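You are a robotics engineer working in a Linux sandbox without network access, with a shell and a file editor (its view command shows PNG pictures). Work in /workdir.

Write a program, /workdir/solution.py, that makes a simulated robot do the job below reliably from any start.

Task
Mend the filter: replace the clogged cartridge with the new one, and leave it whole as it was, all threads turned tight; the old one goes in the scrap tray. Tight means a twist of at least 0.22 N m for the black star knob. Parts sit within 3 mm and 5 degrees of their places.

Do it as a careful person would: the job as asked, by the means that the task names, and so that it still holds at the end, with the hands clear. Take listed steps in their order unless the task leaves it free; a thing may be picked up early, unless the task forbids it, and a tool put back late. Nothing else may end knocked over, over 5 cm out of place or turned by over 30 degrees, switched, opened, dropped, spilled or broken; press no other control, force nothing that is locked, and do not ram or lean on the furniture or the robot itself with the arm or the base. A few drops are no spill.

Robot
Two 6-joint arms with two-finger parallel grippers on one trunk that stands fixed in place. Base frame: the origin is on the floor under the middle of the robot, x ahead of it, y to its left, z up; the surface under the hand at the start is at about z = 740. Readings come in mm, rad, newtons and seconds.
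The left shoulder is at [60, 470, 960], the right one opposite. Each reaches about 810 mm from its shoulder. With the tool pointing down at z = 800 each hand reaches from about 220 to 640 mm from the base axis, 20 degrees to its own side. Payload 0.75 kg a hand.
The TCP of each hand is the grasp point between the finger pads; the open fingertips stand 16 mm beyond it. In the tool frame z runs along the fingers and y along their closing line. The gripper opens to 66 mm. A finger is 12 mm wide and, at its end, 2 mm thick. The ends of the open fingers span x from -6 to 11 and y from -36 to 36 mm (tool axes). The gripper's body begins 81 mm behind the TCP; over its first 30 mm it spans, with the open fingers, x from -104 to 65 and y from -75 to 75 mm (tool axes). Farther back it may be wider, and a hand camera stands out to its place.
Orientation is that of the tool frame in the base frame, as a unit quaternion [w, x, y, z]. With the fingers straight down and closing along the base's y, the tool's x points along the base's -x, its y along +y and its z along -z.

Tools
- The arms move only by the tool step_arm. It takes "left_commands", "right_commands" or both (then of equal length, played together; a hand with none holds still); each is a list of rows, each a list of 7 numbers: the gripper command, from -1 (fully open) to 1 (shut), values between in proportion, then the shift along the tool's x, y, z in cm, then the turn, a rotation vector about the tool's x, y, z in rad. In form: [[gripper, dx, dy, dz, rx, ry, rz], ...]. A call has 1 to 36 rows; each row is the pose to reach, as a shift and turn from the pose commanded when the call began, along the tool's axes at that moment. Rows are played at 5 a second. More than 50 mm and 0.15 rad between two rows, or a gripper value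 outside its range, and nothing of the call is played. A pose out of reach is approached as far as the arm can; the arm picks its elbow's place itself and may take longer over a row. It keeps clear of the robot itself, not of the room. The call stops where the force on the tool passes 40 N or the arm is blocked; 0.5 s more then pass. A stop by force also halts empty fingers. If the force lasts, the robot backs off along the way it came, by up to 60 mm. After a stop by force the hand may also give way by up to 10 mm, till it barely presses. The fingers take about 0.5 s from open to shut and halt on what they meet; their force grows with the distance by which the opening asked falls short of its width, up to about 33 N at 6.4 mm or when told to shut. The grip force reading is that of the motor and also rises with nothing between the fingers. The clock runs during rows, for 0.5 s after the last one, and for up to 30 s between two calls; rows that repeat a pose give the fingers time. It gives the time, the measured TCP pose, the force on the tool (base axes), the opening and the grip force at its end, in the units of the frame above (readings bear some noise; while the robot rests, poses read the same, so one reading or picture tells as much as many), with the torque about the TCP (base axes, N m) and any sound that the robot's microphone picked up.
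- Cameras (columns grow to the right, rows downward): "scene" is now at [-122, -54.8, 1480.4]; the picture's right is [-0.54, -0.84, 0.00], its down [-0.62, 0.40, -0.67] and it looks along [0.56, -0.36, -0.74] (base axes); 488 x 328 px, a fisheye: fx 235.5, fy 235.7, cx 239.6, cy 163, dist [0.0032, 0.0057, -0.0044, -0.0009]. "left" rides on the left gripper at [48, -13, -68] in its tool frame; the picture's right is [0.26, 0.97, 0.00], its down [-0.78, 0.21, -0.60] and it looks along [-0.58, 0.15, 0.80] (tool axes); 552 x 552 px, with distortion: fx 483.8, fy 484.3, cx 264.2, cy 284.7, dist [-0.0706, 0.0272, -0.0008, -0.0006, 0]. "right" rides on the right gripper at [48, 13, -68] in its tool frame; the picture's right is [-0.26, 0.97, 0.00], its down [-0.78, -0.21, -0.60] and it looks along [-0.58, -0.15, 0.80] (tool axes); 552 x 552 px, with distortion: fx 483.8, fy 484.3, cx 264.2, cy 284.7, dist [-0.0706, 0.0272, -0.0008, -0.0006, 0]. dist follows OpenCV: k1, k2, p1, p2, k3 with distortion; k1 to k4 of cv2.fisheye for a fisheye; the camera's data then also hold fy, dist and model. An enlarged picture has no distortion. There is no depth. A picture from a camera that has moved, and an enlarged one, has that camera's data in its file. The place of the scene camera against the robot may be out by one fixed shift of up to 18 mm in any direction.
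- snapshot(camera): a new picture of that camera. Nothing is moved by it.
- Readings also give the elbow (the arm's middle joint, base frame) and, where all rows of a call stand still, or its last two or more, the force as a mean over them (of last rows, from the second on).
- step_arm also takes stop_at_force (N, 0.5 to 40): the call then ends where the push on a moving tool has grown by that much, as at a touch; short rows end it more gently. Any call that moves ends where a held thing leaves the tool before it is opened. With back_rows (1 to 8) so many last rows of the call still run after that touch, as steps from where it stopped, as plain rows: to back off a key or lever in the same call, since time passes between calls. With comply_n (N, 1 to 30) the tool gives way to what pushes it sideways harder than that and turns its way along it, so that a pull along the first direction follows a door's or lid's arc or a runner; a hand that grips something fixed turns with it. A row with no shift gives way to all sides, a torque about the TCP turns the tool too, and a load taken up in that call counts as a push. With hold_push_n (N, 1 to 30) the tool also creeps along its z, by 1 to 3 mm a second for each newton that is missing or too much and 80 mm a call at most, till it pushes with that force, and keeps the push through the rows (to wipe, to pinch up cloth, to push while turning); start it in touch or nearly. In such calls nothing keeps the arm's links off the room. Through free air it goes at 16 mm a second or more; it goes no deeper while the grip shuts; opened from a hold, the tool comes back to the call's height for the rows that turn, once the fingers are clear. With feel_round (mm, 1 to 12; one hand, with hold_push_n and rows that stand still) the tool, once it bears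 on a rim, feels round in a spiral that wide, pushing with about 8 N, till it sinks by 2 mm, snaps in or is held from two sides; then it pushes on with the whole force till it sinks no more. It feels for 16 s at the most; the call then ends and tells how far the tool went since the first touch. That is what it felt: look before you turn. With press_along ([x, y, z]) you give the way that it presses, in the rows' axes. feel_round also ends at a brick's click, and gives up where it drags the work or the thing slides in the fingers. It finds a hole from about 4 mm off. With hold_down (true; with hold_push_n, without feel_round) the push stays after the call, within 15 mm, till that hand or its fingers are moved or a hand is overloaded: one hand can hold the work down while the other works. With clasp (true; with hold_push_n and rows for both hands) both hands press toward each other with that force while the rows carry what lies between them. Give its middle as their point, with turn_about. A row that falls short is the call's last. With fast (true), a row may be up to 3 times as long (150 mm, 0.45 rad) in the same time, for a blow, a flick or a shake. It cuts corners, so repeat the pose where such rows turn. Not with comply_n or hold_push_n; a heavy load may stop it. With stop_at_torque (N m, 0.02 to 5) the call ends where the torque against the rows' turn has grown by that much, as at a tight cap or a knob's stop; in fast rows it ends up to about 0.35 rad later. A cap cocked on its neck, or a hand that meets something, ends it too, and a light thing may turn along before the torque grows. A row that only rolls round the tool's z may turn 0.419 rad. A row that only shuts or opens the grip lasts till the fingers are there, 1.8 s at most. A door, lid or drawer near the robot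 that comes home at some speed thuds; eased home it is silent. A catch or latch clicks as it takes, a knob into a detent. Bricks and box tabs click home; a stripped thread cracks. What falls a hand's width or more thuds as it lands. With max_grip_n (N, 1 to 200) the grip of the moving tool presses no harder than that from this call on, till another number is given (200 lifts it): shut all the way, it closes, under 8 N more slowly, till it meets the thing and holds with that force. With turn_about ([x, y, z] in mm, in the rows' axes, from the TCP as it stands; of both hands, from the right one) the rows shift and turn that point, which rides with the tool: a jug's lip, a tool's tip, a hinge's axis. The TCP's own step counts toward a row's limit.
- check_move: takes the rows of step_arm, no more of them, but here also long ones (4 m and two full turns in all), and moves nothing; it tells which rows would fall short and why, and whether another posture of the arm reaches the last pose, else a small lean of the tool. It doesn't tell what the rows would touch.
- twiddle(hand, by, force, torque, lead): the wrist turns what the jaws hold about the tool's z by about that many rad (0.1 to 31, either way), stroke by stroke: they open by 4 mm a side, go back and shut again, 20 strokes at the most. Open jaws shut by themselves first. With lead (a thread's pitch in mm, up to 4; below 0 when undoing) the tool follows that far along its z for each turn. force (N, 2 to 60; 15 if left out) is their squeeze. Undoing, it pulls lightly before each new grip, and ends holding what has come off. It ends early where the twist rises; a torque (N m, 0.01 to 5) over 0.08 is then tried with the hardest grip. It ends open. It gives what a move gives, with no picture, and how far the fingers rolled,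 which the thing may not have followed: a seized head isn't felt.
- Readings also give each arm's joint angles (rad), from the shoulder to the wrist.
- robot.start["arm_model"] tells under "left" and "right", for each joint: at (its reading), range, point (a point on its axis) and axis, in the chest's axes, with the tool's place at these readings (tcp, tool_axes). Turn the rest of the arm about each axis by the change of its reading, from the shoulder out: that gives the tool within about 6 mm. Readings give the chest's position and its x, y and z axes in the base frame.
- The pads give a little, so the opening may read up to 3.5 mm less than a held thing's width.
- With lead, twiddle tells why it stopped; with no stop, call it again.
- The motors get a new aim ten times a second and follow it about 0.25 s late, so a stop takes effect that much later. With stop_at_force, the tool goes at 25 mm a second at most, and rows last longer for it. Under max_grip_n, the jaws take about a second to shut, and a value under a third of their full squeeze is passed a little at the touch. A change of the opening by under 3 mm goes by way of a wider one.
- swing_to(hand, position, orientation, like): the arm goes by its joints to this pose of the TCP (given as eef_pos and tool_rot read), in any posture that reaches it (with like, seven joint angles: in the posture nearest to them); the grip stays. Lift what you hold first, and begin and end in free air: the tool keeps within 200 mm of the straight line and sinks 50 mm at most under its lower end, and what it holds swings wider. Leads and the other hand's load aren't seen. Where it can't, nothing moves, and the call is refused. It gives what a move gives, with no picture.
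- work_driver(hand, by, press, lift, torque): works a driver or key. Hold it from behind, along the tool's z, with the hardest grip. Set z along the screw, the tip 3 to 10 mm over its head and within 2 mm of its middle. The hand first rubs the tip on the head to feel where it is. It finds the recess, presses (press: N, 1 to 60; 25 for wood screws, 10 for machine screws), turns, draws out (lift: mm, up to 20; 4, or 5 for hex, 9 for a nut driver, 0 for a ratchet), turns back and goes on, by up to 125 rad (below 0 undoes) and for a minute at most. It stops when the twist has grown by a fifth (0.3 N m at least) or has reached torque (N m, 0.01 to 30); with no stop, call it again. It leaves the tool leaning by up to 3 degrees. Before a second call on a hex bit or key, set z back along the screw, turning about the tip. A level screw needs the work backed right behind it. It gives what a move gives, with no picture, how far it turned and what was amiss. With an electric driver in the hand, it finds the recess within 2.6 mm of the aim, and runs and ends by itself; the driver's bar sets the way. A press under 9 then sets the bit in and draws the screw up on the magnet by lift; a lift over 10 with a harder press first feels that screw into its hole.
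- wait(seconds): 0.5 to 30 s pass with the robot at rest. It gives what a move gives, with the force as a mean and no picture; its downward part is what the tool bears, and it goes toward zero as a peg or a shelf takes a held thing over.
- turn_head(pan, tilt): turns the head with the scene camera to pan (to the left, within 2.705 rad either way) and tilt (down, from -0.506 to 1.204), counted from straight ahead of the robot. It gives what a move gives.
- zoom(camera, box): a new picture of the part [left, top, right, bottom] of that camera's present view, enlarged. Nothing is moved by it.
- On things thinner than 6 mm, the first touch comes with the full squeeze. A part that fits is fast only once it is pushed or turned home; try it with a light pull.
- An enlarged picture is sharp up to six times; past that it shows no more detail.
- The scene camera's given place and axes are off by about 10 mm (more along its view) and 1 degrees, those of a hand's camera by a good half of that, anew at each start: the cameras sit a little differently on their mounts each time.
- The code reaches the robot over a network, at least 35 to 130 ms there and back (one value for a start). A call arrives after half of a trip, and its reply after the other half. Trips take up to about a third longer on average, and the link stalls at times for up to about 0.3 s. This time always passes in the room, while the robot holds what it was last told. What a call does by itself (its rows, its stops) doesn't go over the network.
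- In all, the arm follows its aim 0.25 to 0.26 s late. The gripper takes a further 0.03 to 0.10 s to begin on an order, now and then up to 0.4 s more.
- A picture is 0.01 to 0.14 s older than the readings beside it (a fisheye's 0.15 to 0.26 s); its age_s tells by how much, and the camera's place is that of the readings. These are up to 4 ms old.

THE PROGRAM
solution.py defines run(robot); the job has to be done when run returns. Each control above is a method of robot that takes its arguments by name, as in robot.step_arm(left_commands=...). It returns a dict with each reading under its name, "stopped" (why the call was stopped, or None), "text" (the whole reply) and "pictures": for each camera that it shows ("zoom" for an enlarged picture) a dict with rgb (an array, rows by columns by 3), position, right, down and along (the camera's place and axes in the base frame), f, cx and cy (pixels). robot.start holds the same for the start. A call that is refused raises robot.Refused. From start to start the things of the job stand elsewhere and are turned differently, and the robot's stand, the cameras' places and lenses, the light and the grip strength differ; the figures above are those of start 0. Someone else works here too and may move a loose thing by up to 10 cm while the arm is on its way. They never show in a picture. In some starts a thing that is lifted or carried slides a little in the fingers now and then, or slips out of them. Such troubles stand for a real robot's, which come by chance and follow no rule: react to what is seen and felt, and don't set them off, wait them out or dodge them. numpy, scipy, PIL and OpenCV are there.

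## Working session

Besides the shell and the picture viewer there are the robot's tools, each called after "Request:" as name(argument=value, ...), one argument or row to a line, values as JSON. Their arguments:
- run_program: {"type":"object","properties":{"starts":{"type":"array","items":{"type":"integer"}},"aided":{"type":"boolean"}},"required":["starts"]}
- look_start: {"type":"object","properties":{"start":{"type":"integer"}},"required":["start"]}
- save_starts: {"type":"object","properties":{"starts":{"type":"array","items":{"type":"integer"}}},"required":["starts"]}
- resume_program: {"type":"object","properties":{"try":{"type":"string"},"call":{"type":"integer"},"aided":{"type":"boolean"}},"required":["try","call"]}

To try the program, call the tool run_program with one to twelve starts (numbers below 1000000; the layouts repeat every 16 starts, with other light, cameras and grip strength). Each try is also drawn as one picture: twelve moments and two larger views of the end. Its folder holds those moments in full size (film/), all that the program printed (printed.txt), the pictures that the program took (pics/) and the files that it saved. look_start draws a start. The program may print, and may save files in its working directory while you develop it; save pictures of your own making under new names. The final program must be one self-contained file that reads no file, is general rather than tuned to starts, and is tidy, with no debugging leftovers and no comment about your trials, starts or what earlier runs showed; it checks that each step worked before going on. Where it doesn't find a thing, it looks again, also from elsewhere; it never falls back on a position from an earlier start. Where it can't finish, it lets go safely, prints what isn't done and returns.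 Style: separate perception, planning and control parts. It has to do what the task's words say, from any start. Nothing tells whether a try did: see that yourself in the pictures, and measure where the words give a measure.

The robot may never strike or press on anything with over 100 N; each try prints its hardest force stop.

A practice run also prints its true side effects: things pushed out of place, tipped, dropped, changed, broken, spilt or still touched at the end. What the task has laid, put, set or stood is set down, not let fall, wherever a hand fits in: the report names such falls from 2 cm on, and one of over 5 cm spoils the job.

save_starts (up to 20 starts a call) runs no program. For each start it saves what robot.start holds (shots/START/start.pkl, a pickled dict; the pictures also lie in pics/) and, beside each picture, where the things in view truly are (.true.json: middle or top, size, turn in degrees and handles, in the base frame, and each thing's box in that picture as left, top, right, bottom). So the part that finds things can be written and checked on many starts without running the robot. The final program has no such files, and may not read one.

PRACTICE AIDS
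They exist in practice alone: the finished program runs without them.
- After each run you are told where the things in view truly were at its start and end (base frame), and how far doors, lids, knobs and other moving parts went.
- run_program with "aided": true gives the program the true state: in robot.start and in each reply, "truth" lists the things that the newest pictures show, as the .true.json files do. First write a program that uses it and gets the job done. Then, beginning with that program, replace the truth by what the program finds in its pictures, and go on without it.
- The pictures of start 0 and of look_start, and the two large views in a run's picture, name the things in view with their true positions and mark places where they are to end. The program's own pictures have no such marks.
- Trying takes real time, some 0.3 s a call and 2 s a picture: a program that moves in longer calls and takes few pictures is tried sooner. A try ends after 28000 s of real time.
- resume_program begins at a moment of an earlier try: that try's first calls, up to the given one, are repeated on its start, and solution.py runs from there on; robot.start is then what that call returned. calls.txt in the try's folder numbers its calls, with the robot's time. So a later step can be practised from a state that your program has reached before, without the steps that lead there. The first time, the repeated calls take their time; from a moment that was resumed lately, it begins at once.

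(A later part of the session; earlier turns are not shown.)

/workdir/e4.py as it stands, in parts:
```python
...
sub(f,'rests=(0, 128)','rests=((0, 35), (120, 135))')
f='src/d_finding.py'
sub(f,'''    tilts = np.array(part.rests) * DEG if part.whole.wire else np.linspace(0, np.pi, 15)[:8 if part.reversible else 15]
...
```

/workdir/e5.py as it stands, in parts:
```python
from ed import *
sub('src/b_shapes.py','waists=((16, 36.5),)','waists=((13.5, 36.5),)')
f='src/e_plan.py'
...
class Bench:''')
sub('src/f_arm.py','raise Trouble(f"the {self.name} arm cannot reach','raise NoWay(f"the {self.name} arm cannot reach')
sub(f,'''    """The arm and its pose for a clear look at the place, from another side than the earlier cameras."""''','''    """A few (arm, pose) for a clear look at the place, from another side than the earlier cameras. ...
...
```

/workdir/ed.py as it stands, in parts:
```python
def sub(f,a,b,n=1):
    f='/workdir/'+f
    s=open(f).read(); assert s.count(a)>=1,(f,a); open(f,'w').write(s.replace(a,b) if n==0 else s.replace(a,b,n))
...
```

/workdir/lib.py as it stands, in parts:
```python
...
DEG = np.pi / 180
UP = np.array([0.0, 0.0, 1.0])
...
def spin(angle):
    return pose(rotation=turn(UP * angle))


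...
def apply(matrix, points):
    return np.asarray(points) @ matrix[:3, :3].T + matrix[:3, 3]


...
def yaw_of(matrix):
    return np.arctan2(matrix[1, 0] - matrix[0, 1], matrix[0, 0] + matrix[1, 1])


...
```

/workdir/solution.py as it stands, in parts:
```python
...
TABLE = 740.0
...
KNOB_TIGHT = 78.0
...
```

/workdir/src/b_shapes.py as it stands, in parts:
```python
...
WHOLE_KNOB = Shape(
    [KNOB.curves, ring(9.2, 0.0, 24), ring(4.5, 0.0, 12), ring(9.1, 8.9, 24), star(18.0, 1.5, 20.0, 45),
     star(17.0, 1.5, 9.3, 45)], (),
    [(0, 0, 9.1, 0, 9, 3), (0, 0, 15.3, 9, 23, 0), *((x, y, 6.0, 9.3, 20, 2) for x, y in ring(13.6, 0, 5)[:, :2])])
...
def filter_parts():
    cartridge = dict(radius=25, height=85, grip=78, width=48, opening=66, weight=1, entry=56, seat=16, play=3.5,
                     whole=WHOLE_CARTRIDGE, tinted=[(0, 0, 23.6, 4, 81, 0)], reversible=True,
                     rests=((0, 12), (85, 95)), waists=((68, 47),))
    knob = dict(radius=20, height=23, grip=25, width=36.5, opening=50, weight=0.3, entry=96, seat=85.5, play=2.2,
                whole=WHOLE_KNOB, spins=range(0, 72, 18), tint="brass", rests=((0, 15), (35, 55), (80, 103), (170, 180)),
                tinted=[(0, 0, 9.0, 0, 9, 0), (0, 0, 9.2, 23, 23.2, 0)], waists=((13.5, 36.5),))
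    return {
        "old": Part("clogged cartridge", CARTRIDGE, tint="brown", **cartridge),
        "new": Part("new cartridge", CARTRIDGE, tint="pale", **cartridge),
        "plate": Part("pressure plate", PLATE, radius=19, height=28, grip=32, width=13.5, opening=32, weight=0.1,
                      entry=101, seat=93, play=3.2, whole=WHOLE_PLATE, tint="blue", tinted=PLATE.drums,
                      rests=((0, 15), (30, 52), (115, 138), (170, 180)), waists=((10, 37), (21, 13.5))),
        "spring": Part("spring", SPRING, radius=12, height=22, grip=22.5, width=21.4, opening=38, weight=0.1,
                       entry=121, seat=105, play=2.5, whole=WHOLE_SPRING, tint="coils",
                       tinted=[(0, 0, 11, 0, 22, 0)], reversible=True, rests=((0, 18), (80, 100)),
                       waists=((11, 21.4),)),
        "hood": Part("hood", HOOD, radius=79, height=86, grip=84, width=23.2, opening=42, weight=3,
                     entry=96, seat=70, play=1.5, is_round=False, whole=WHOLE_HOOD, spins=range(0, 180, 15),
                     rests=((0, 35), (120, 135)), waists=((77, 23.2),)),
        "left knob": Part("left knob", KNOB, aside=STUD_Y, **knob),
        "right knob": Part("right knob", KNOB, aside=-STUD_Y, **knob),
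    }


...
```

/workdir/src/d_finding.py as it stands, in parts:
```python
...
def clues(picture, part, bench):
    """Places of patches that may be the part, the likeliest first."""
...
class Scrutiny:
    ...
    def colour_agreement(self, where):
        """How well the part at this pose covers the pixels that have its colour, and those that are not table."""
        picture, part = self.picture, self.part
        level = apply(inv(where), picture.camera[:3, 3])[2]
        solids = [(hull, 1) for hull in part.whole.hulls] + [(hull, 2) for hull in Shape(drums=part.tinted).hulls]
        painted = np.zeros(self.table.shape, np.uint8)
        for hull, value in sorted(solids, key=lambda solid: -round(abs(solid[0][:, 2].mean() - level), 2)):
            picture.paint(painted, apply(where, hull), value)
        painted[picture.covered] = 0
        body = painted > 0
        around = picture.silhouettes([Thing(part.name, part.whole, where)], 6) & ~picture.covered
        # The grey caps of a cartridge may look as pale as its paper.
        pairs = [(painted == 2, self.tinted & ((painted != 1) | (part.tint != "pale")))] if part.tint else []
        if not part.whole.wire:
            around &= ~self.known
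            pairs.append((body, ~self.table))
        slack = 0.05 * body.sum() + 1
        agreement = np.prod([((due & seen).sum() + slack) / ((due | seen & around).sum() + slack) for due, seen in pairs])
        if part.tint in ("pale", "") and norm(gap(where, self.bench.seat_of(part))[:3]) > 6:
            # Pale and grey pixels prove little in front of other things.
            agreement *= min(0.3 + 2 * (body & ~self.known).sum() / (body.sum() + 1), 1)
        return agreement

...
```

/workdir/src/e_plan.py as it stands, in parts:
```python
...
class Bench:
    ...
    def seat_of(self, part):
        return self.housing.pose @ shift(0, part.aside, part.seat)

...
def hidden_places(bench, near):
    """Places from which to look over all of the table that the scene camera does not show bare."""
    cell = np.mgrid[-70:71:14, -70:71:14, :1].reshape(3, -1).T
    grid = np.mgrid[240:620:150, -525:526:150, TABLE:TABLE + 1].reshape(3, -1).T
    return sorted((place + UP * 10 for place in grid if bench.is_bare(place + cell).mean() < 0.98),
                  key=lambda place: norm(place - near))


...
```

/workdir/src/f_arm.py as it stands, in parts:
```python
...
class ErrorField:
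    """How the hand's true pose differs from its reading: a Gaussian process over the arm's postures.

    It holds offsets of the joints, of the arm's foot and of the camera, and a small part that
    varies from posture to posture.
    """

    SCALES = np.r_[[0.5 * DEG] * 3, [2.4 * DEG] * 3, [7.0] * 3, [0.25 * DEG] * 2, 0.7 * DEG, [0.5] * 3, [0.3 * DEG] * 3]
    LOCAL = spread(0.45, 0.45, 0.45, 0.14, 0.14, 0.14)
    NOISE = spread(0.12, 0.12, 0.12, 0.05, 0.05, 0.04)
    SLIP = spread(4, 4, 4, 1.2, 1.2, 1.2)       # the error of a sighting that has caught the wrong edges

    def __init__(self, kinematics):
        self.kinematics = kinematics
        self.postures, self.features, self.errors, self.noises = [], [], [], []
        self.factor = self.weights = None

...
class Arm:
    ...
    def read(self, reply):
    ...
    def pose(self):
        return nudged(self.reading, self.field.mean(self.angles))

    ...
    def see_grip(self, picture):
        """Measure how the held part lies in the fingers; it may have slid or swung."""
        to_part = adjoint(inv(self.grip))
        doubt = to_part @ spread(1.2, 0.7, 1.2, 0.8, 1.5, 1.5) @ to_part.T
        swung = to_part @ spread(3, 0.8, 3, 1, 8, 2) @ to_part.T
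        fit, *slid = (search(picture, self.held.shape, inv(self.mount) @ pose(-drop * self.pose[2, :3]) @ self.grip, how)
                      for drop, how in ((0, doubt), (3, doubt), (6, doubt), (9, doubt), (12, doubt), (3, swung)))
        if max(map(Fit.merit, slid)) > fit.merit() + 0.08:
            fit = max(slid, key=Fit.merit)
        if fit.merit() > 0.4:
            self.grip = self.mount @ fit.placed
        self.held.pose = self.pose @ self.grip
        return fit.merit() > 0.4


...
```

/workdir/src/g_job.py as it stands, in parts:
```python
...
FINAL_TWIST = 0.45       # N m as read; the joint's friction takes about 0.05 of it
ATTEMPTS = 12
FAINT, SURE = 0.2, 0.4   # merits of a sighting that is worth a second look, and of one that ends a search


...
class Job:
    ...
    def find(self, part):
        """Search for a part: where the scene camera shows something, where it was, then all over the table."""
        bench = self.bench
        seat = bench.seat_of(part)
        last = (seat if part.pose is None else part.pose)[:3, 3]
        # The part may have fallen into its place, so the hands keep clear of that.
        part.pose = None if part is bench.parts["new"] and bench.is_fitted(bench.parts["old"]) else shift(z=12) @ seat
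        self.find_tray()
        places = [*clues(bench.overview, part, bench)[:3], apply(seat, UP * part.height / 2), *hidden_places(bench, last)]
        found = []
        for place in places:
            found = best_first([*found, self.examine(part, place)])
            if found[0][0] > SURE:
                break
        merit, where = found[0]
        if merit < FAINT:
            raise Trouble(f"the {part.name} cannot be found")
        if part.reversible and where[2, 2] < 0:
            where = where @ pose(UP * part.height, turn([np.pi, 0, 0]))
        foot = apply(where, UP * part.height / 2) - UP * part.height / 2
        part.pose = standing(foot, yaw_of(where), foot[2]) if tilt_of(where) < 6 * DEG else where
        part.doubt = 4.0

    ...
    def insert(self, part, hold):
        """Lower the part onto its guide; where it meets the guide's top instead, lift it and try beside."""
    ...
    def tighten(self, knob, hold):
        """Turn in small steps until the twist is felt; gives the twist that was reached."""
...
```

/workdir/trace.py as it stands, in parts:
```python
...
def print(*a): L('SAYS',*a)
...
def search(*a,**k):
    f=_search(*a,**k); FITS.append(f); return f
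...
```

```bash
cd /workdir; sed -n 291,564p src/g_job.py; cat b.sh; cat ed.py
```

```text
        arm = hold.arm
        depth = part.entry - part.seat

        def height():
            return part.pose[2, 3] - hold.target[2, 3]

        self.travel(arm, self.hand_for(hold, UP * (lift_over(self.bench, part, hold.target[:3, 3]) - 6)))
        self.look(arm)
        arm.settle(self.hand_for(hold, UP * (depth + 18)), 1.5, pace=8)
        self.check(arm)
        tries = [np.zeros(3)] * 2 + [0.8 * part.play * ring * heading(k * 2.4) for ring in (1, 1.7) for k in range(6)]
        for offset in tries:
            self.look(arm)
            arm.settle(self.hand_for(hold, offset + UP * (depth + 4.5)), 0.35 * part.play, pace=5)
            self.check(arm)
            self.move(arm, self.hand_for(hold, offset + UP * (depth - 6)), pace=2, push=1.0)
            if height() < depth - 3.5:
                self.move(arm, self.hand_for(hold, UP * -1), pace=4, push=1.5)
                if height() < 2.5:
                    break
            self.move(arm, shift(z=depth + 12 - height()) @ arm.pose, pace=4)
        else:
            raise Trouble(f"the {part.name} does not go into its place")
        self.release(arm)
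        part.pose = self.bench.seat_of(part) @ spin(0 if part.is_round else np.pi * round(yaw_of(inv(hold.target) @ part.pose) / np.pi))
        self.spot(arm, part)
        if abs(height()) > 3:
            raise Lost(part, "is not seated")

    def follow(self, arm, part):
        """Look at a fallen part, which may have rolled on, and note how it lies."""
        picture, last = self.look(arm), part.middle()
        sightings = []
        for place in [last, *clues(picture, part, self.bench)[:2]]:
            start = pose((place - last) * [1, 1, 0]) @ part.pose
            sightings = best_first([*sightings, Scrutiny(picture, part, place, self.bench).follow(start)])
            if sightings[0][0] > SURE:
                break
        if sightings[0][0] < FAINT:
            raise Lost(part, "is not where it was")
        part.pose = sightings[0][1]

    def reach_fallen(self, part):
        """Plan a regrasp and bring the hand behind the part; again if the part has moved meanwhile."""
        for _ in range(4):
            plan, before = plan_righting(self.bench, self.arms, part), part.middle()
            if not np.isfinite(plan.cost):
                raise Trouble(f"no hand can get at the {part.name}")
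            self.travel(plan.arm, plan.behind(part, STAND_OFF), OPEN)
            self.follow(plan.arm, part)
            if norm(part.middle() - before) < 15:
                break
        return plan

    def take_fallen(self, part, plan):
        arm = plan.arm
        try:
            self.move(arm, plan.behind(part, STAND_OFF - 10), plan.behind(part, 24), pace=8, opening=plan.opening)
            self.follow(arm, part)
            before, then = part.middle(), arm.clock
            arm.settle(plan.behind(part, 22), 1.5, pace=4)
            self.follow(arm, part)
            # A part that is still rolling is met where it will be when the fingers shut.
            rolled = (part.middle() - before) * [1, 1, 0]
            if norm(rolled) > 2.5:
                part.pose = pose(rolled * min(6 / (arm.clock - then), 2.5)) @ part.pose
            self.move(arm, plan.behind(part, 18), plan.behind(part, plan.short), pace=4)
            arm.settle(plan.behind(part, plan.short), 1.5, pace=4)
            self.grasp(arm, part, plan.height, plan.width, 5 if plan.is_square else 0.7 * plan.width)
        except Lost:
            self.move(arm, arm.pose @ shift(z=-25), pace=8)
            raise
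        raised = shift(z=6) @ arm.pose
        self.move(arm, raised, raised @ shift(z=-30), pace=6)

    def put_down(self, arm, hand):
        """Lower the held part onto the table, with the hand turned and placed like this, and back away."""
        put = shift(z=TABLE - apply(hand @ arm.grip, arm.held.whole.corners)[:, 2].min()) @ hand
        self.travel(arm, shift(z=30) @ put)
        self.move(arm, shift(z=8) @ put, pace=8)
        self.move(arm, shift(z=-3) @ put, pace=3, push=0.5)
        arm.held = None
        arm.set_opening(min(arm.width + 25, OPEN))
        self.move(arm, shift(z=3) @ arm.pose @ shift(z=-20), arm.pose @ shift(z=-STAND_OFF), pace=7)

    def right(self, part):
        """Take a fallen part and put it down in a free place, upright or at least nearer to it."""
        plan = self.reach_fallen(part)
        self.take_fallen(part, plan)
        self.put_down(plan.arm, plan.put)
        self.find(part)

    def plan_leg(self, part, destination):
        """Where the part goes next on its way to the destination, and with which hold."""
        bench = self.bench
        targets = {"aside": lambda arm: spots_aside(bench, part, [arm.shoulder]),
                   "between": lambda arm: spots_aside(bench, part, [each.shoulder for each in self.arms]),
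                   "tray": lambda arm: [(0, bench.tray.pose @ shift(z=TRAY_FLOOR))],
                   "filter": lambda arm: [(0, bench.seat_of(part))]}
        if tilt_of(part.pose) < 6 * DEG or any(arm.held is part for arm in self.arms):
            for leg in (destination, "between"):
                hold = plan_carry(bench, self.arms, part, targets[leg])
                if np.isfinite(hold.cost):
                    return leg, hold
        return None, None

    def bring(self, part, destination):
        """Bring a part "aside", into the "tray" or into the "filter", whatever happens to it on the way."""
        for _ in range(ATTEMPTS):
            try:
                leg, hold = self.plan_leg(part, destination)
                if hold is None:
                    self.right(part)
                else:
                    if hold.arm.held is not part:
                        self.approach(part, hold)
                        self.grasp(hold.arm, part, part.grip, part.width)
                        self.draw_out(hold.arm, part)
                    (self.insert if leg == "filter" else self.set_down)(part, hold)
                if leg == destination:
                    return
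            except Lost as lost:
                self.recover(lost)
            if destination == "aside" and self.bench.stands_free(part):
                return
        raise Trouble(f"the {part.name} keeps getting away")

    # ---- knobs

    def turning_hold(self, knob):
        hold = plan_turning(self.bench, self.arms, knob)
        if not np.isfinite(hold.cost):
            raise Trouble(f"no hand can turn the {knob.name}")
        self.approach(knob, hold)
        return hold

    def to_stroke_start(self, knob, hold, way):
        """Centre the open fingers on the knob, turned back for a stroke; gives the pose halfway through it."""
        grasp = self.bench.seat_of(knob)[:3, 3] * [1, 1, 0] + UP * (knob.pose[2, 3] + knob.grip)
        hold.arm.settle(hand_pose(grasp, hold.facing + way * STROKE / 2, hold.pitch), 1.3, pace=5)
        self.check(hold.arm)
        return hand_pose(grasp, hold.facing, hold.pitch)

    def turn_knob(self, knob, hold, count, way, **options):
        """Make so many strokes and look how high the knob then stands; tells whether its twist stopped them."""
        arm = hold.arm
        arm.strokes(self.to_stroke_start(knob, hold, way), count, way, THREAD_PITCH, knob.opening - 4, **options)
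        stopped = bool(arm.stopped)
        if stopped:
            arm.set_opening(knob.opening - 4)
        knob.pose[2, 3] = np.clip(arm.pose[2, 3] - knob.grip, TABLE + KNOB_TIGHT, TABLE + knob.seat)
        self.spot(arm, knob)
        return stopped

    def unscrew(self, knob):
        """Undo the knob and lift it off its stud."""
        hold = self.turning_hold(knob)
        arm = hold.arm
        per_stroke = THREAD_PITCH * STROKE / (2 * np.pi)
        for _ in range(10):
            strokes = int((TABLE + knob.seat - knob.pose[2, 3]) / per_stroke) + 6
            self.turn_knob(knob, hold, int(np.clip(strokes, 5, 15)), -1)
            if strokes > 15 or knob.pose[2, 3] < TABLE + knob.seat - 0.8:
                continue
            self.move(arm, hand_pose(knob.pose[:3, 3] + UP * knob.grip, hold.facing, hold.pitch), pace=5)
            self.grasp(arm, knob, knob.grip, knob.width)
            start = arm.pose
            self.move(arm, shift(z=6) @ start, pace=2, push=-1.0)
            if arm.pose[2, 3] - start[2, 3] > 4:
                self.move(arm, shift(z=20) @ start, pace=4)
                return
            self.move(arm, start, pace=3)
            arm.held = None
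            arm.set_opening(knob.opening)
        raise Trouble(f"the {knob.name} does not come off")

    def tighten(self, knob, hold):
        """Turn in small steps until the twist is felt; gives the twist that was reached."""
        arm = hold.arm
        self.to_stroke_start(knob, hold, 1)
        arm.set_opening(0)
        felt = 0.0
        for _ in range(int(STROKE / 0.04)):
            felt = max(felt, arm.twist_on(0.04))
            if felt >= FINAL_TWIST:
                break
        arm.set_opening(knob.opening - 4)
        return felt

    def screw(self, knob):
        """Turn a knob that sits on its stud down until it is tight."""
        hold = self.turning_hold(knob)
        for _ in range(12):
            stopped = self.turn_knob(knob, hold, 15, 1, stop_at_torque=0.2)
            if stopped and knob.pose[2, 3] < TABLE + KNOB_TIGHT + 1.2 and self.tighten(knob, hold) >= FINAL_TWIST:
                self.move(hold.arm, hand_pose(hold.arm.pose[:3, 3], hold.facing, hold.pitch), pace=5)
                self.move(hold.arm, shift(z=HOVER) @ hold.arm.pose, pace=8)
                return
        raise Trouble(f"the {knob.name} does not get tight")

    # ---- the whole job

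    def take_off(self, knob):
        for _ in range(3):
            try:
                self.unscrew(knob)
            except Lost as lost:
                self.recover(lost)
                if self.bench.is_fitted(knob):
                    continue
            return self.bring(knob, "aside")
        raise Trouble(f"the {knob.name} does not come off")

    def scrap(self, part):
        try:
            self.bring(part, "tray")
        except Trouble:
            if any(arm.held for arm in self.arms) or not self.bench.is_in_tray(part):
                raise

    def put_on(self, knob):
        for _ in range(3):
            if not self.bench.is_fitted(knob):
                self.bring(knob, "filter")
            try:
                return self.screw(knob)
            except Lost as lost:
                self.recover(lost)
        raise Trouble(f"the {knob.name} does not stay on its stud")

    def steps(self):
        parts = self.bench.parts
        knobs = [parts["left knob"], parts["right knob"]]
        inner = [parts["hood"], parts["spring"], parts["plate"]]
        return [("look over the table", self.survey, ()),
                *((f"take off the {knob.name}", self.take_off, (knob,)) for knob in knobs),
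                *((f"take out the {part.name}", self.bring, (part, "aside")) for part in inner),
                ("put the clogged cartridge in the scrap tray", self.scrap, (parts["old"],)),
                *((f"fit the {part.name}", self.bring, (part, "filter")) for part in [parts["new"], *inner[::-1]]),
                *((f"screw on the {knob.name}", self.put_on, (knob,)) for knob in knobs[::-1]),
                ("clear the hands", self.withdraw, ())]

    def let_go(self):
        """Set down what is held and take the hand away, as far as that can be done."""
        arm, failures = self.busy, (Trouble, Lost, self.robot.Refused)
        if arm is None:
            return
        if arm.held:
            height = arm.pose[2, 3] - apply(arm.held.pose, arm.held.whole.corners)[:, 2].min()
            spots = spots_aside(self.bench, arm.held, [arm.shoulder])
            _, hand = put_place(self.bench, arm.held, arm, pose(UP * height, arm.pose[:3, :3]), spots)
            with suppress(*failures):
                if hand is not None:
                    self.put_down(arm, hand)
        try:
            arm.held = None
            arm.set_opening(min(arm.width + 10, OPEN))
            self.withdraw()
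        except failures as trouble:
            print(f"The {arm.name} hand stays where it is: {trouble}.")


def run(robot):
    job = Job(robot)
    steps = job.steps()
    for index, (_, step, arguments) in enumerate(steps):
        try:
            step(*arguments)
        except (Trouble, Lost, robot.Refused) as trouble:
            print(f"Stopped: {trouble}.")
            job.let_go()
            print("Not done: " + "; ".join(name for name, _, _ in steps[index:]) + ".")
            return
    print("The filter is mended, and the clogged cartridge is in the scrap tray.")
#!/bin/bash
# src + debug + trace + optional extra text -> solution.py ; $2... = state files for resuming (the one matching robot.start is used)
cd /workdir; x="$1"; shift; (cat src/*.py dbg.py trace.py; echo "$x"; [ -n "$1" ] && python -c "import zlib,sys;print('ST=',repr([zlib.compress(open(f,'rb').read()) for f in sys.argv[1:]]))" "$@") > solution.py; python -m py_compile solution.py
def sub(f,a,b,n=1):
    f='/workdir/'+f
    s=open(f).read(); assert s.count(a)>=1,(f,a); open(f,'w').write(s.replace(a,b) if n==0 else s.replace(a,b,n))
def between(f,a,b,new):
    """replace from the start of a up to (not including) b"""
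    f='/workdir/'+f
    s=open(f).read(); i=s.index(a); j=s.index(b,i+1) if b else len(s); open(f,'w').write(s[:i]+new+s[j:])
```

```bash
cd /workdir; cat > /tmp/e1.py <<'EOF'
import sys; sys.path.insert(0,'/workdir')
from ed import *
sub('src/b_shapes.py','''                whole=WHOLE_KNOB, spins=range(0, 72, 18), tint="brass", rests=((0, 15), (35, 55), (80, 103), (170, 180)),
                tinted=[(0, 0, 9.0, 0, 9, 0), (0, 0, 9.2, 23, 23.2, 0)], waists=((13.5, 36.5),))''',
'''                whole=WHOLE_KNOB, spins=range(0, 72, 18), tint="brass",
                tinted=[(0, 0, 9.0, 0, 9, 0), (0, 0, 9.2, 23, 23.2, 0)],
                rests=((0, 15), (35, 55), (80, 103), (170, 180)), waists=((13.5, 36.5),))''')
sub('src/d_finding.py','''        agreement = np.prod([((due & seen).sum() + slack) / ((due | seen & around).sum() + slack) for due, seen in pairs])''',
'''        agreement = np.prod([((due & seen).sum() + slack) / ((due | seen & around).sum() + slack)
                             for due, seen in pairs])''')
sub('src/f_arm.py','''        fit, *slid = (search(picture, self.held.shape, inv(self.mount) @ pose(-drop * self.pose[2, :3]) @ self.grip, how)
                      for drop, how in ((0, doubt), (3, doubt), (6, doubt), (9, doubt), (12, doubt), (3, swung)))''',
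'''        view, upright = inv(self.mount), self.pose[2, :3]
        fit, *slid = (search(picture, self.held.shape, view @ pose(-drop * upright) @ self.grip, how)
                      for drop, how in ((0, doubt), (3, doubt), (6, doubt), (9, doubt), (12, doubt), (3, swung)))''')
sub('src/f_arm.py','''    SCALES = np.r_[[0.5 * DEG] * 3, [2.4 * DEG] * 3, [7.0] * 3, [0.25 * DEG] * 2, 0.7 * DEG, [0.5] * 3, [0.3 * DEG] * 3]
''','''    SCALES = np.r_[np.array([0.5, 0.5, 0.5, 2.4, 2.4, 2.4]) * DEG,      # the joints
                   7.0, 7.0, 7.0, np.array([0.25, 0.25, 0.7]) * DEG,    # the foot
                   0.5, 0.5, 0.5, np.array([0.3, 0.3, 0.3]) * DEG]      # the camera
''')
sub('src/g_job.py','''        places = [*clues(bench.overview, part, bench)[:3], apply(seat, UP * part.height / 2), *hidden_places(bench, last)]
''','''        places = [*clues(bench.overview, part, bench)[:3], apply(seat, UP * part.height / 2),
                  *hidden_places(bench, last)]
''')
sub('src/g_job.py','''        part.pose = self.bench.seat_of(part) @ spin(0 if part.is_round else np.pi * round(yaw_of(inv(hold.target) @ part.pose) / np.pi))
''','''        half_turns = 0 if part.is_round else round(yaw_of(inv(hold.target) @ part.pose) / np.pi)
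        part.pose = self.bench.seat_of(part) @ spin(np.pi * half_turns)
''')
sub('src/g_job.py','''FAINT, SURE = 0.2, 0.4   # merits of a sighting that is worth a second look, and of one that ends a search
''','''FAINT = 0.2              # the merit of a sighting that is worth a second look
SURE = 0.4               # the merit of a sighting that ends a search
''')
EOF
python /tmp/e1.py; awk 'length>120{print FILENAME": "FNR": "length}' src/*.py; cat src/*.py > /tmp/all.py; python -m pyflakes /tmp/all.py 2>&1 | head; python - <<'EOF'
import re,ast
s=open('/tmp/all.py').read()
t=ast.parse(s)
names=set()
for n in ast.walk(t):
    if isinstance(n,(ast.FunctionDef,ast.ClassDef)): names.add(n.name)
    if isinstance(n,ast.Name): names.add(n.id)
    if isinstance(n,ast.Attribute) and isinstance(n.ctx,ast.Store): names.add(n.attr)
    if isinstance(n,ast.alias): names.add(n.name)
    if isinstance(n,ast.arg): names.add(n.arg)
for n in sorted(names):
    if len(re.findall(r'\b'+n+r'\b',s))==1: print(n,end=' ')
EOF
echo; cat dbg.py trace.py
```

```text
python3.13: No module named pyflakes
__add__ force list run staticmethod super 

import pickle, time, traceback
np.set_printoptions(precision=1,suppress=True,linewidth=200)
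DD=np.r_[1,1,1,57.3,57.3,57.3]
def overlay(pic,items,name,k=1):
    im=cv2.resize((255*(pic.rgb[:,:,::-1]/255.)**0.7).astype(np.uint8),None,fx=k,fy=k,interpolation=cv2.INTER_CUBIC)
    for shape,where in items:
        others=[(s,inv(pic.camera)@w) for s,w in items if w is not where]
        if len(shape.curves):
          for u in visible_edges(pic,shape,inv(pic.camera)@where,others)[1]: cv2.circle(im,tuple(np.round(((u+.5)*k-.5)*16).astype(int)),14,(0,255,255),-1,cv2.LINE_AA,4)
    cv2.imwrite(name if name.endswith('jpg') else name+'.png',im)
def unkeep(f):
    d=pickle.load(open(f,'rb')); p=Picture.__new__(Picture); p.__dict__.update(d); p._nearness=p._grain=None; p._blurred={}
    p.tones=cv2.GaussianBlur(np.sqrt(p.rgb.astype(np.float32)/255+0.004),(0,0),0.8); return p
def load(f):
    d=pickle.load(open(f,'rb')); d['rgb']=cv2.imdecode(d.pop('png'),1); p=Picture.__new__(Picture); p.__dict__.update(d); p._nearness=p._grain=None; p._blurred={}
    p.tones=cv2.GaussianBlur(np.sqrt(p.rgb.astype(np.float32)/255+0.004),(0,0),0.8); p.covered=np.zeros(p.rgb.shape[:2],bool)
    if 'mount' in d: p.cover_fingers(p.mount,p.width)
    p.bench=Bench(); names=dict(d['things'])
    for t in [p.bench.housing,p.bench.tray,p.bench.leaflet,*p.bench.parts.values()]: t.pose=names.get(t.name)
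    return p
def crop(p,point,half=70,k=2,marks=()):
    u=p.pixels_of(np.array(point,float)); M=np.float32([[k,0,k*(half-u[0])],[0,k,k*(half-u[1])]])
    im=cv2.warpAffine((255*(p.rgb[:,:,::-1]/255.)**0.7).astype(np.uint8),M,(2*half*k,2*half*k),flags=cv2.INTER_CUBIC)
    for m in marks: cv2.circle(im,tuple(np.round((M@[*m,1])*16).astype(int)),12,(0,255,255),-1,cv2.LINE_AA,4)
    return im
def sheet(ims,cols,name):
    ims=list(ims); ims+=[ims[0]*0]*(-len(ims)%cols); cv2.imwrite(name,np.vstack([np.hstack(ims[i:i+cols]) for i in range(0,len(ims),cols)]))

# ---- tracing (development only)
class Spy:
    """counts calls, remembers the truth"""
    def __init__(s,r,n=0): s.r=r; s.start=r.start; s.Refused=r.Refused; s.n=n; s.truth={}; s.clock=0; s.last=[]
    def __getattr__(s,name):
        f=getattr(s.r,name)
        def g(**k):
            try: out=f(**k)
            finally: s.n+=1
            s.clock=out.get('clock',s.clock)
            if 'truth' in out: s.last=out['truth']
            if out.get('stopped'): L('   STOP',out['stopped'][:110])
            for l in out.get('text','').split('\n'):
                if any(w in l.lower() for w in('sound','thud','crack','click')): L('   HEARD',l[:150])
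            return out
        return g
_print=print
def L(*a):
    with open('log.txt','a') as f: _print('%4d %4.0f'%(SPY.n,SPY.clock),*a,file=f)
    if a[0] in('FAILED','DONE','   HEARD','SAYS'): _print(SPY.n,*a)
def print(*a): L('SAYS',*a)
TN={'clogged cartridge':'clogged cartridge','new cartridge':'cartridge','pressure plate':'pressure plate','spring':'filter spring','hood':'filter hood','left knob':'black star knob','right knob':'black star knob','scrap tray':'scrap tray'}
def terr(part):
    """estimate minus truth (frame offset removed by the filter's first place)"""
    c=[t for t in SPY.last if t['name']==TN.get(part.name) and 'centre' in t]
    if not c or part.pose is None: return ''
    m=apply(part.pose,UP*getattr(part,'height',30)/2)-OFF; t=min(c,key=lambda t:norm(m-t['centre']))
    return 'err %s tilt %s'%(m-t['centre'],t['tilt'])
OFF=np.zeros(3); JOB=None; FITS=[]
def wrapm(cls,name,after=None,before=None):
    f=getattr(cls,name)
    def g(self,*a,**k):
        if before: before(self,*a,**k)
        r=f(self,*a,**k)
        if after: after(r,self,*a,**k)
        return r
    setattr(cls,name,g)
_search=search
def search(*a,**k):
    f=_search(*a,**k); FITS.append(f); return f
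def fs(): 
    s=' '.join('%.2f/%d/%.0f'%(f.share,f.count,f.surprise) for f in FITS[-2:]); FITS.clear(); return s
def save_pic(p,arm=None):
    d={a:b for a,b in p.__dict__.items() if a not in('tones','_blurred','_nearness','_grain','rgb','covered')}
    d['things']=[(t.name,t.pose) for t in JOB.bench.things()]; d['truth']=SPY.last; d['png']=cv2.imencode('.jpg',p.rgb,[1,97])[1]; d['off']=OFF
    if arm: d.update(mount=arm.mount,width=arm.width,hand=arm.pose,held=arm.held and arm.held.name)
    pickle.dump(d,open('p%04d.pkl'%SPY.n,'wb'))
def _look(r,arm): global PIC,P0; PIC=r; P0=arm.pose
wrapm(Arm,'look',_look)
def _loc(r,arm,p,*a,**k):
    save_pic(p,arm)
    if r is not None or arm.held: L('   loc',fs(),gap(arm.pose,P0)*DD if r is not None else '-')
wrapm(Arm,'locate',_loc)
def _sg0(arm,p): global G0; G0=arm.grip
wrapm(Arm,'see_grip',lambda r,arm,p:L('   grip',fs(),adjoint(G0)@untwist(inv(G0)@arm.grip)*DD,'w',arm.width,terr(arm.held)),_sg0)
wrapm(Job,'spot',lambda r,j,arm,part:L('   spot',part.name,fs(),part.pose[:3,3]-[0,0,TABLE],'hand',(arm.pose[:3,3]-part.pose[:3,3]-UP*part.grip),terr(part)))
wrapm(Head,'view',lambda r,h,*a:save_pic(r))
wrapm(Job,'find',lambda r,j,t:L('  found',t.name,fs(),t.pose[:3,3],terr(t)))
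wrapm(Job,'grasp',lambda r,j,arm,p,*a:L('  grasped',arm.width,terr(p)))
wrapm(Job,'examine',lambda r,j,p,pl:L('  examine',pl,'%.2f'%r[0],'' if r[1] is None else '%s tilt %.0f'%(apply(r[1],UP*p.height/2),tilt_of(r[1])/DEG)))
wrapm(Job,'follow',lambda r,j,arm,p:L('   follow tilt %.0f'%(tilt_of(p.pose)/DEG),terr(p)))
wrapm(Job,'take_fallen',None,lambda j,p,h:L('  RIGHT',p.name,'tilt %.0f'%(tilt_of(p.pose)/DEG),h.arm.name,'cost %.1f pitch %.0f -> %.0f facing %.0f -> %.0f'%(h.cost,*[f(x)/DEG for f in (pitch_of,facing) for x in (h.pick,h.put)]),h.height,h.is_square,h.opening,h.put[:3,3],'to tilt %.0f'%(tilt_of(h.put@inv(h.pick)@p.pose)/DEG)))
wrapm(Job,'tighten',lambda r,j,k,h:L('  twist',r,[(t['yaw'],t['foot_top_z'][0]) for t in SPY.last if 'knob' in t['name']]))
def hs(h): return '%s cost %.1f pitch %.0f facing %.0f'%(h.arm.name,h.cost,h.pitch/DEG,h.facing/DEG)+('' if h.target is None else ' -> %s %.0f'%(h.target[:3,3],h.last_facing/DEG))
wrapm(Job,'approach',None,lambda j,p,h:L('  approach',p.name,hs(h)))
wrapm(Job,'set_down',None,lambda j,p,h:L('  set down',hs(h)))
def _mv(r,j,arm,*g,**k):
    if k.get('push'): L('   push',k['push'],'miss',gap(arm.pose,g[-1])[:3],'F',arm.force,arm.held and terr(arm.held))
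wrapm(Job,'move',_mv)
def _st(r,arm,goal,tol,**k):
    if arm.held or norm(gap(arm.pose,goal)[:3])>2.5: L('   settle',gap(arm.pose,goal)[:3],arm.held and terr(arm.held))
wrapm(Arm,'settle',_st)
def _pf(r,j,where,seen):
    global OFF
    t=[t for t in SPY.start.get('truth',[]) if t['name']=='filter hood']
    if t: OFF=(where[:3,3]-t[0]['centre'])*[1,1,0]
    L('  filter',where[:3,3],'yaw %.1f'%(yaw_of(where)/DEG),'off',OFF)
wrapm(Job,'place_filter',_pf)
_fm=find_mount
def find_mount(v,n):
    m,s=_fm(v,n); L('  mount %.2f'%s,untwist(inv(n)@m)*DD); return m,s
class Pk(pickle.Pickler):
    def persistent_id(s,o):
        if o is SPY: return 'robot'
        for n in 'HOUSING HOOD KNOB SPRING PLATE CARTRIDGE TRAY LEAFLET ROBOT_PLATE WHOLE_HOOD WHOLE_KNOB WHOLE_SPRING WHOLE_PLATE WHOLE_CARTRIDGE'.split():
            if o is globals()[n]: return n
    def reducer_override(s,o):
        if type(o).__name__ in('Job','Bench','Arm','Head','Thing','Part','Kinematics','ErrorField','Picture') and not isinstance(o,type):
            d=dict(o.__dict__); d.pop('reply',None)
            if 'tones' in d: d['tones']=d['_grain']=d['_nearness']=d['_blurred']=None; d['covered']=d['covered'][:1,:1]; d['rgb']=None
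            if d.get('bare') is not None: d['bare']=np.packbits(d['bare'])
            return getattr,(__import__('types').SimpleNamespace(x=__import__('types').SimpleNamespace(_c=type(o).__name__)),'x'),d
        return NotImplemented
def revive(o,memo):
    if type(o).__name__=='SimpleNamespace':
        if id(o) not in memo:
            c=globals()[o._c]; n=memo[id(o)]=c.__new__(c)
            n.__dict__.update({k:revive(v,memo) for k,v in o.__dict__.items() if k!='_c'})
            if o._c=='Picture': n.covered=np.zeros(n.size[::-1],bool)
            if o._c=='Bench' and n.bare is not None: n.bare=np.unpackbits(n.bare)[:n.overview.size.prod()].reshape(n.overview.size[::-1])>0
        return memo[id(o)]
    if isinstance(o,list): return [revive(v,memo) for v in o]
    if isinstance(o,dict): return {k:revive(v,memo) for k,v in o.items()}
    return o
class Up(pickle.Unpickler):
    def persistent_load(s,i): return SPY if i=='robot' else globals()[i]
STOP_AT=99
def run(robot):
    global SPY,JOB,OFF
    SPY=Spy(robot); first=0
    if 'ST' in globals():
        import io,zlib
        first,SPY.n,OFF,JOB=min((Up(io.BytesIO(zlib.decompress(s))).load() for s in ST),key=lambda e:sum(norm(a.reading[:3,3]-robot.start[a.name+'_eef_pos']) for a in e[3].arms)); JOB=revive(JOB,{})
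        fresh=filter_parts()
        for k,p in JOB.bench.parts.items(): p.__dict__.update({a:b for a,b in fresh[k].__dict__.items() if a not in('pose','doubt') and True})
        for a in JOB.arms: a.__dict__.setdefault('adrift',True); a.__dict__.setdefault('held_width',0); a.read(robot.start)
        if 'patch' in globals(): patch(JOB)
    else: JOB=Job(SPY)
    steps=JOB.steps()
    for i,(name,step,args) in list(enumerate(steps))[first:STOP_AT]:
        Pk(open('st%02d_%d.st'%(i,SPY.n),'wb')).dump((i,SPY.n,OFF,JOB)); L('STEP',i,name)
        try: step(*args)
        except Exception as e:
            L('FAILED',i,name,repr(e),fs()); L('TRACE',traceback.format_exc()); return
    L('DONE')
_ra=Arm.rows_along
def rows_along(self,start,path,openings,push=0.0):
    global LASTPATH
    LASTPATH=(start,path,push); return _ra(self,start,path,openings,push)
Arm.rows_along=rows_along
def _am(r,arm,*g,**k):
    start,path,push=LASTPATH
    with open('moves.pk','ab') as f: pickle.dump(dict(n=SPY.n,arm=arm.name,start=start,path=np.array(path[-4:]),rows=len(path),push=push,end=arm.angles,cmd=arm.kinematics.inverse(arm.command,arm.angles),held=arm.held and arm.held.name,F=arm.force,miss=gap(arm.pose,g[-1]),stopped=arm.stopped,leads=arm._leads(path[-1],push),J=arm.kinematics.forward(arm.angles)[1]),f)
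wrapm(Arm,'move',_am)
```

```bash
cd /workdir; cat src/*.py > solution.py; python -m py_compile solution.py; cp solution.py keep/v2.py
```

```text
(no output)
```

Request:
run_program(
  starts=[100],
)

```text
start 100: the program ran to its end; ended at 1420 s after 451 calls; force stops 0; side effects: none; picture: runs/043_start100/film.png
truly, at the start (base frame, mm): cartridge middle [341.0, -156.0, 782.0], turned 16.0 degrees; filter hood middle [465.0, -80.0, 853.0], turned -90.0 degrees; black star knob middle [465.0, -22.0, 830.0], turned -90.0 degrees; black star knob middle [465.0, -138.0, 830.0], turned -90.0 degrees; scrap top [545.0, 170.0, 744.0], turned -90.0 degrees; scrap tray middle [545.0, 170.0, 755.0], turned -90.0 degrees
truly, at the end (base frame, mm): filter spring middle [464.0, -81.0, 856.0], turned -90.0 degrees; filter hood middle [465.0, -80.0, 853.0], turned -91.0 degrees; black star knob middle [465.0, -22.0, 830.0], turned -129.0 degrees; black star knob middle [465.0, -138.0, 830.0], turned -10.0 degrees; clogged cartridge middle [544.0, 166.0, 786.0], turned -106.0 degrees; scrap top [545.0, 170.0, 744.0], turned -90.0 degrees
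The filter is mended, and the clogged cartridge is in the scrap tray.
```

View /workdir/runs/043_start100/film.png

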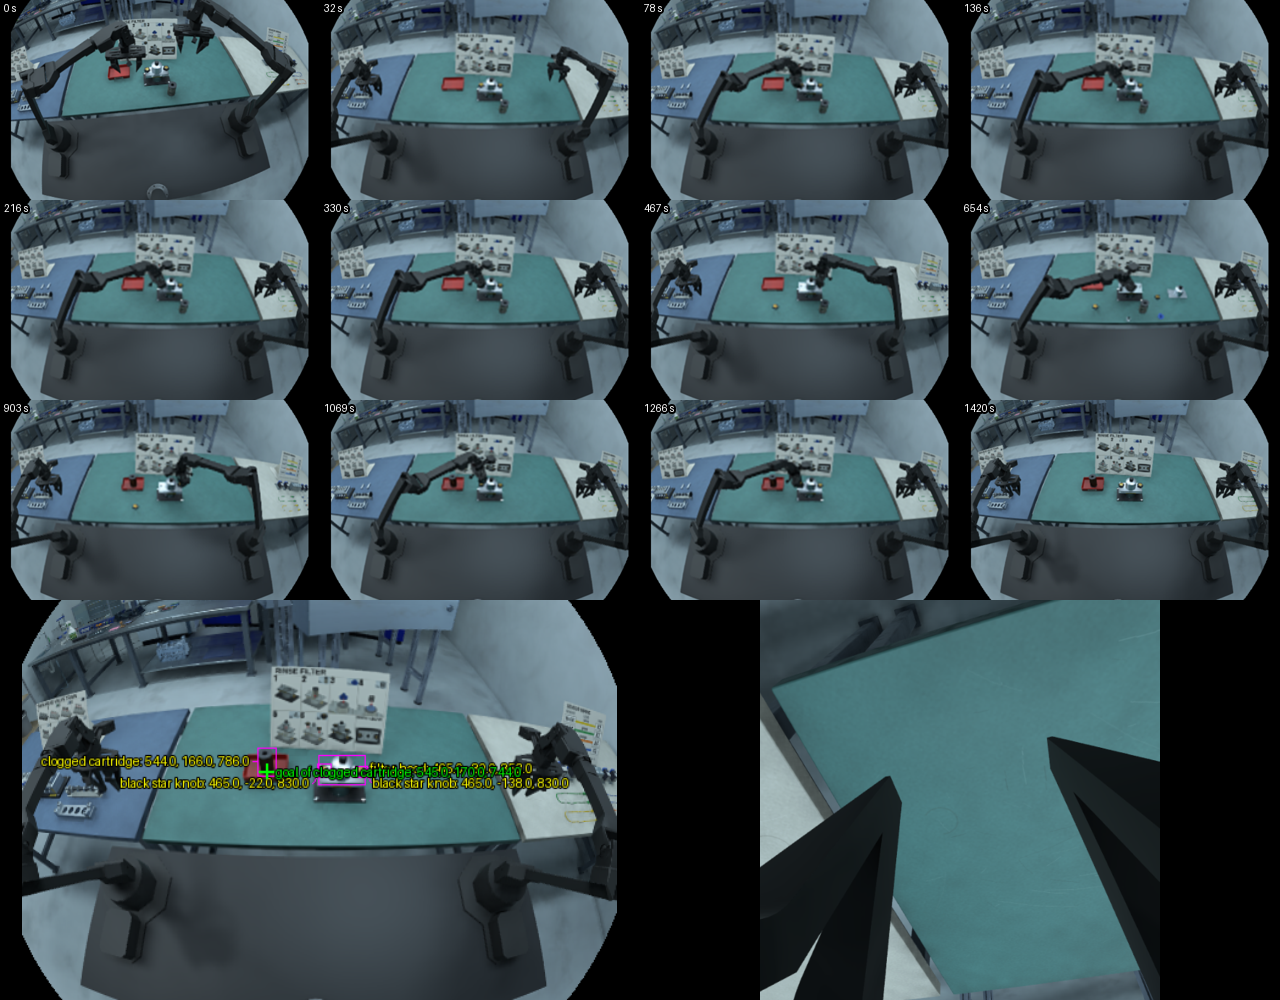

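```bash
cd /workdir; ls runs/043_start100 runs/043_start100/film; cat runs/043_start100/printed.txt; tail -30 runs/043_start100/calls.txt | cut -c1-250; du -sh runs; df -h . | tail -1
```

```text
runs/043_start100:
calls.txt
film
film.png
pics
printed.txt
solution.py

runs/043_start100/film:
00_0s.png
01_32s.png
02_78s.png
03_136s.png
04_216s.png
05_330s.png
06_467s.png
07_654s.png
08_903s.png
09_1069s.png
10_1266s.png
11_1420s.png
The filter is mended, and the clogged cartridge is in the scrap tray.
422 1282.2 s step_arm
423 1291.7 s step_arm
424 1302.3 s step_arm
425 1312.0 s step_arm
426 1320.4 s step_arm
427 1330.7 s step_arm
428 1340.1 s step_arm
429 1350.5 s step_arm
430 1354.6 s step_arm
431 1354.7 s snapshot
432 1356.6 s step_arm
433 1358.2 s step_arm
434 1368.2 s step_arm
435 1377.8 s step_arm
436 1387.6 s step_arm
437 1397.1 s step_arm
438 1398.2 s step_arm
439 1399.4 s step_arm
440 1399.6 s snapshot
441 1400.6 s swing_to
442 1402.3 s step_arm
443 1403.9 s step_arm
444 1405.5 s step_arm
445 1406.8 s step_arm
446 1407.8 s step_arm
447 1408.9 s step_arm
448 1410.1 s step_arm
449 1412.2 s step_arm
450 1414.8 s step_arm
451 1420.0 s step_arm
3.2G	runs
/dev/vda        252G  4.7G   77G   6% /
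```

```bash
cd /workdir; cat > /tmp/e2.py <<'EOF'
import sys; sys.path.insert(0,'/workdir')
from ed import *
sub('src/g_job.py','''            if stopped and knob.pose[2, 3] < TABLE + KNOB_TIGHT + 1.2 and self.tighten(knob, hold) >= FINAL_TWIST:
''','''            is_down = stopped and knob.pose[2, 3] < TABLE + KNOB_TIGHT + 1.2
            felt = self.tighten(knob, hold) if is_down else 0.0
            if felt >= FINAL_TWIST:
                print(f"The {knob.name} is tight: its twist reads {felt:.2f} N m.")
''')
EOF
python /tmp/e2.py; cat src/*.py > solution.py; python -m py_compile solution.py; cp solution.py keep/v2.py; sed -n '/def screw/,/does not get tight/p' solution.py
```

```text
    def screw(self, knob):
        """Turn a knob that sits on its stud down until it is tight."""
        hold = self.turning_hold(knob)
        for _ in range(12):
            stopped = self.turn_knob(knob, hold, 15, 1, stop_at_torque=0.2)
            is_down = stopped and knob.pose[2, 3] < TABLE + KNOB_TIGHT + 1.2
            felt = self.tighten(knob, hold) if is_down else 0.0
            if felt >= FINAL_TWIST:
                print(f"The {knob.name} is tight: its twist reads {felt:.2f} N m.")
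                self.move(hold.arm, hand_pose(hold.arm.pose[:3, 3], hold.facing, hold.pitch), pace=5)
                self.move(hold.arm, shift(z=HOVER) @ hold.arm.pose, pace=8)
                return
        raise Trouble(f"the {knob.name} does not get tight")
```

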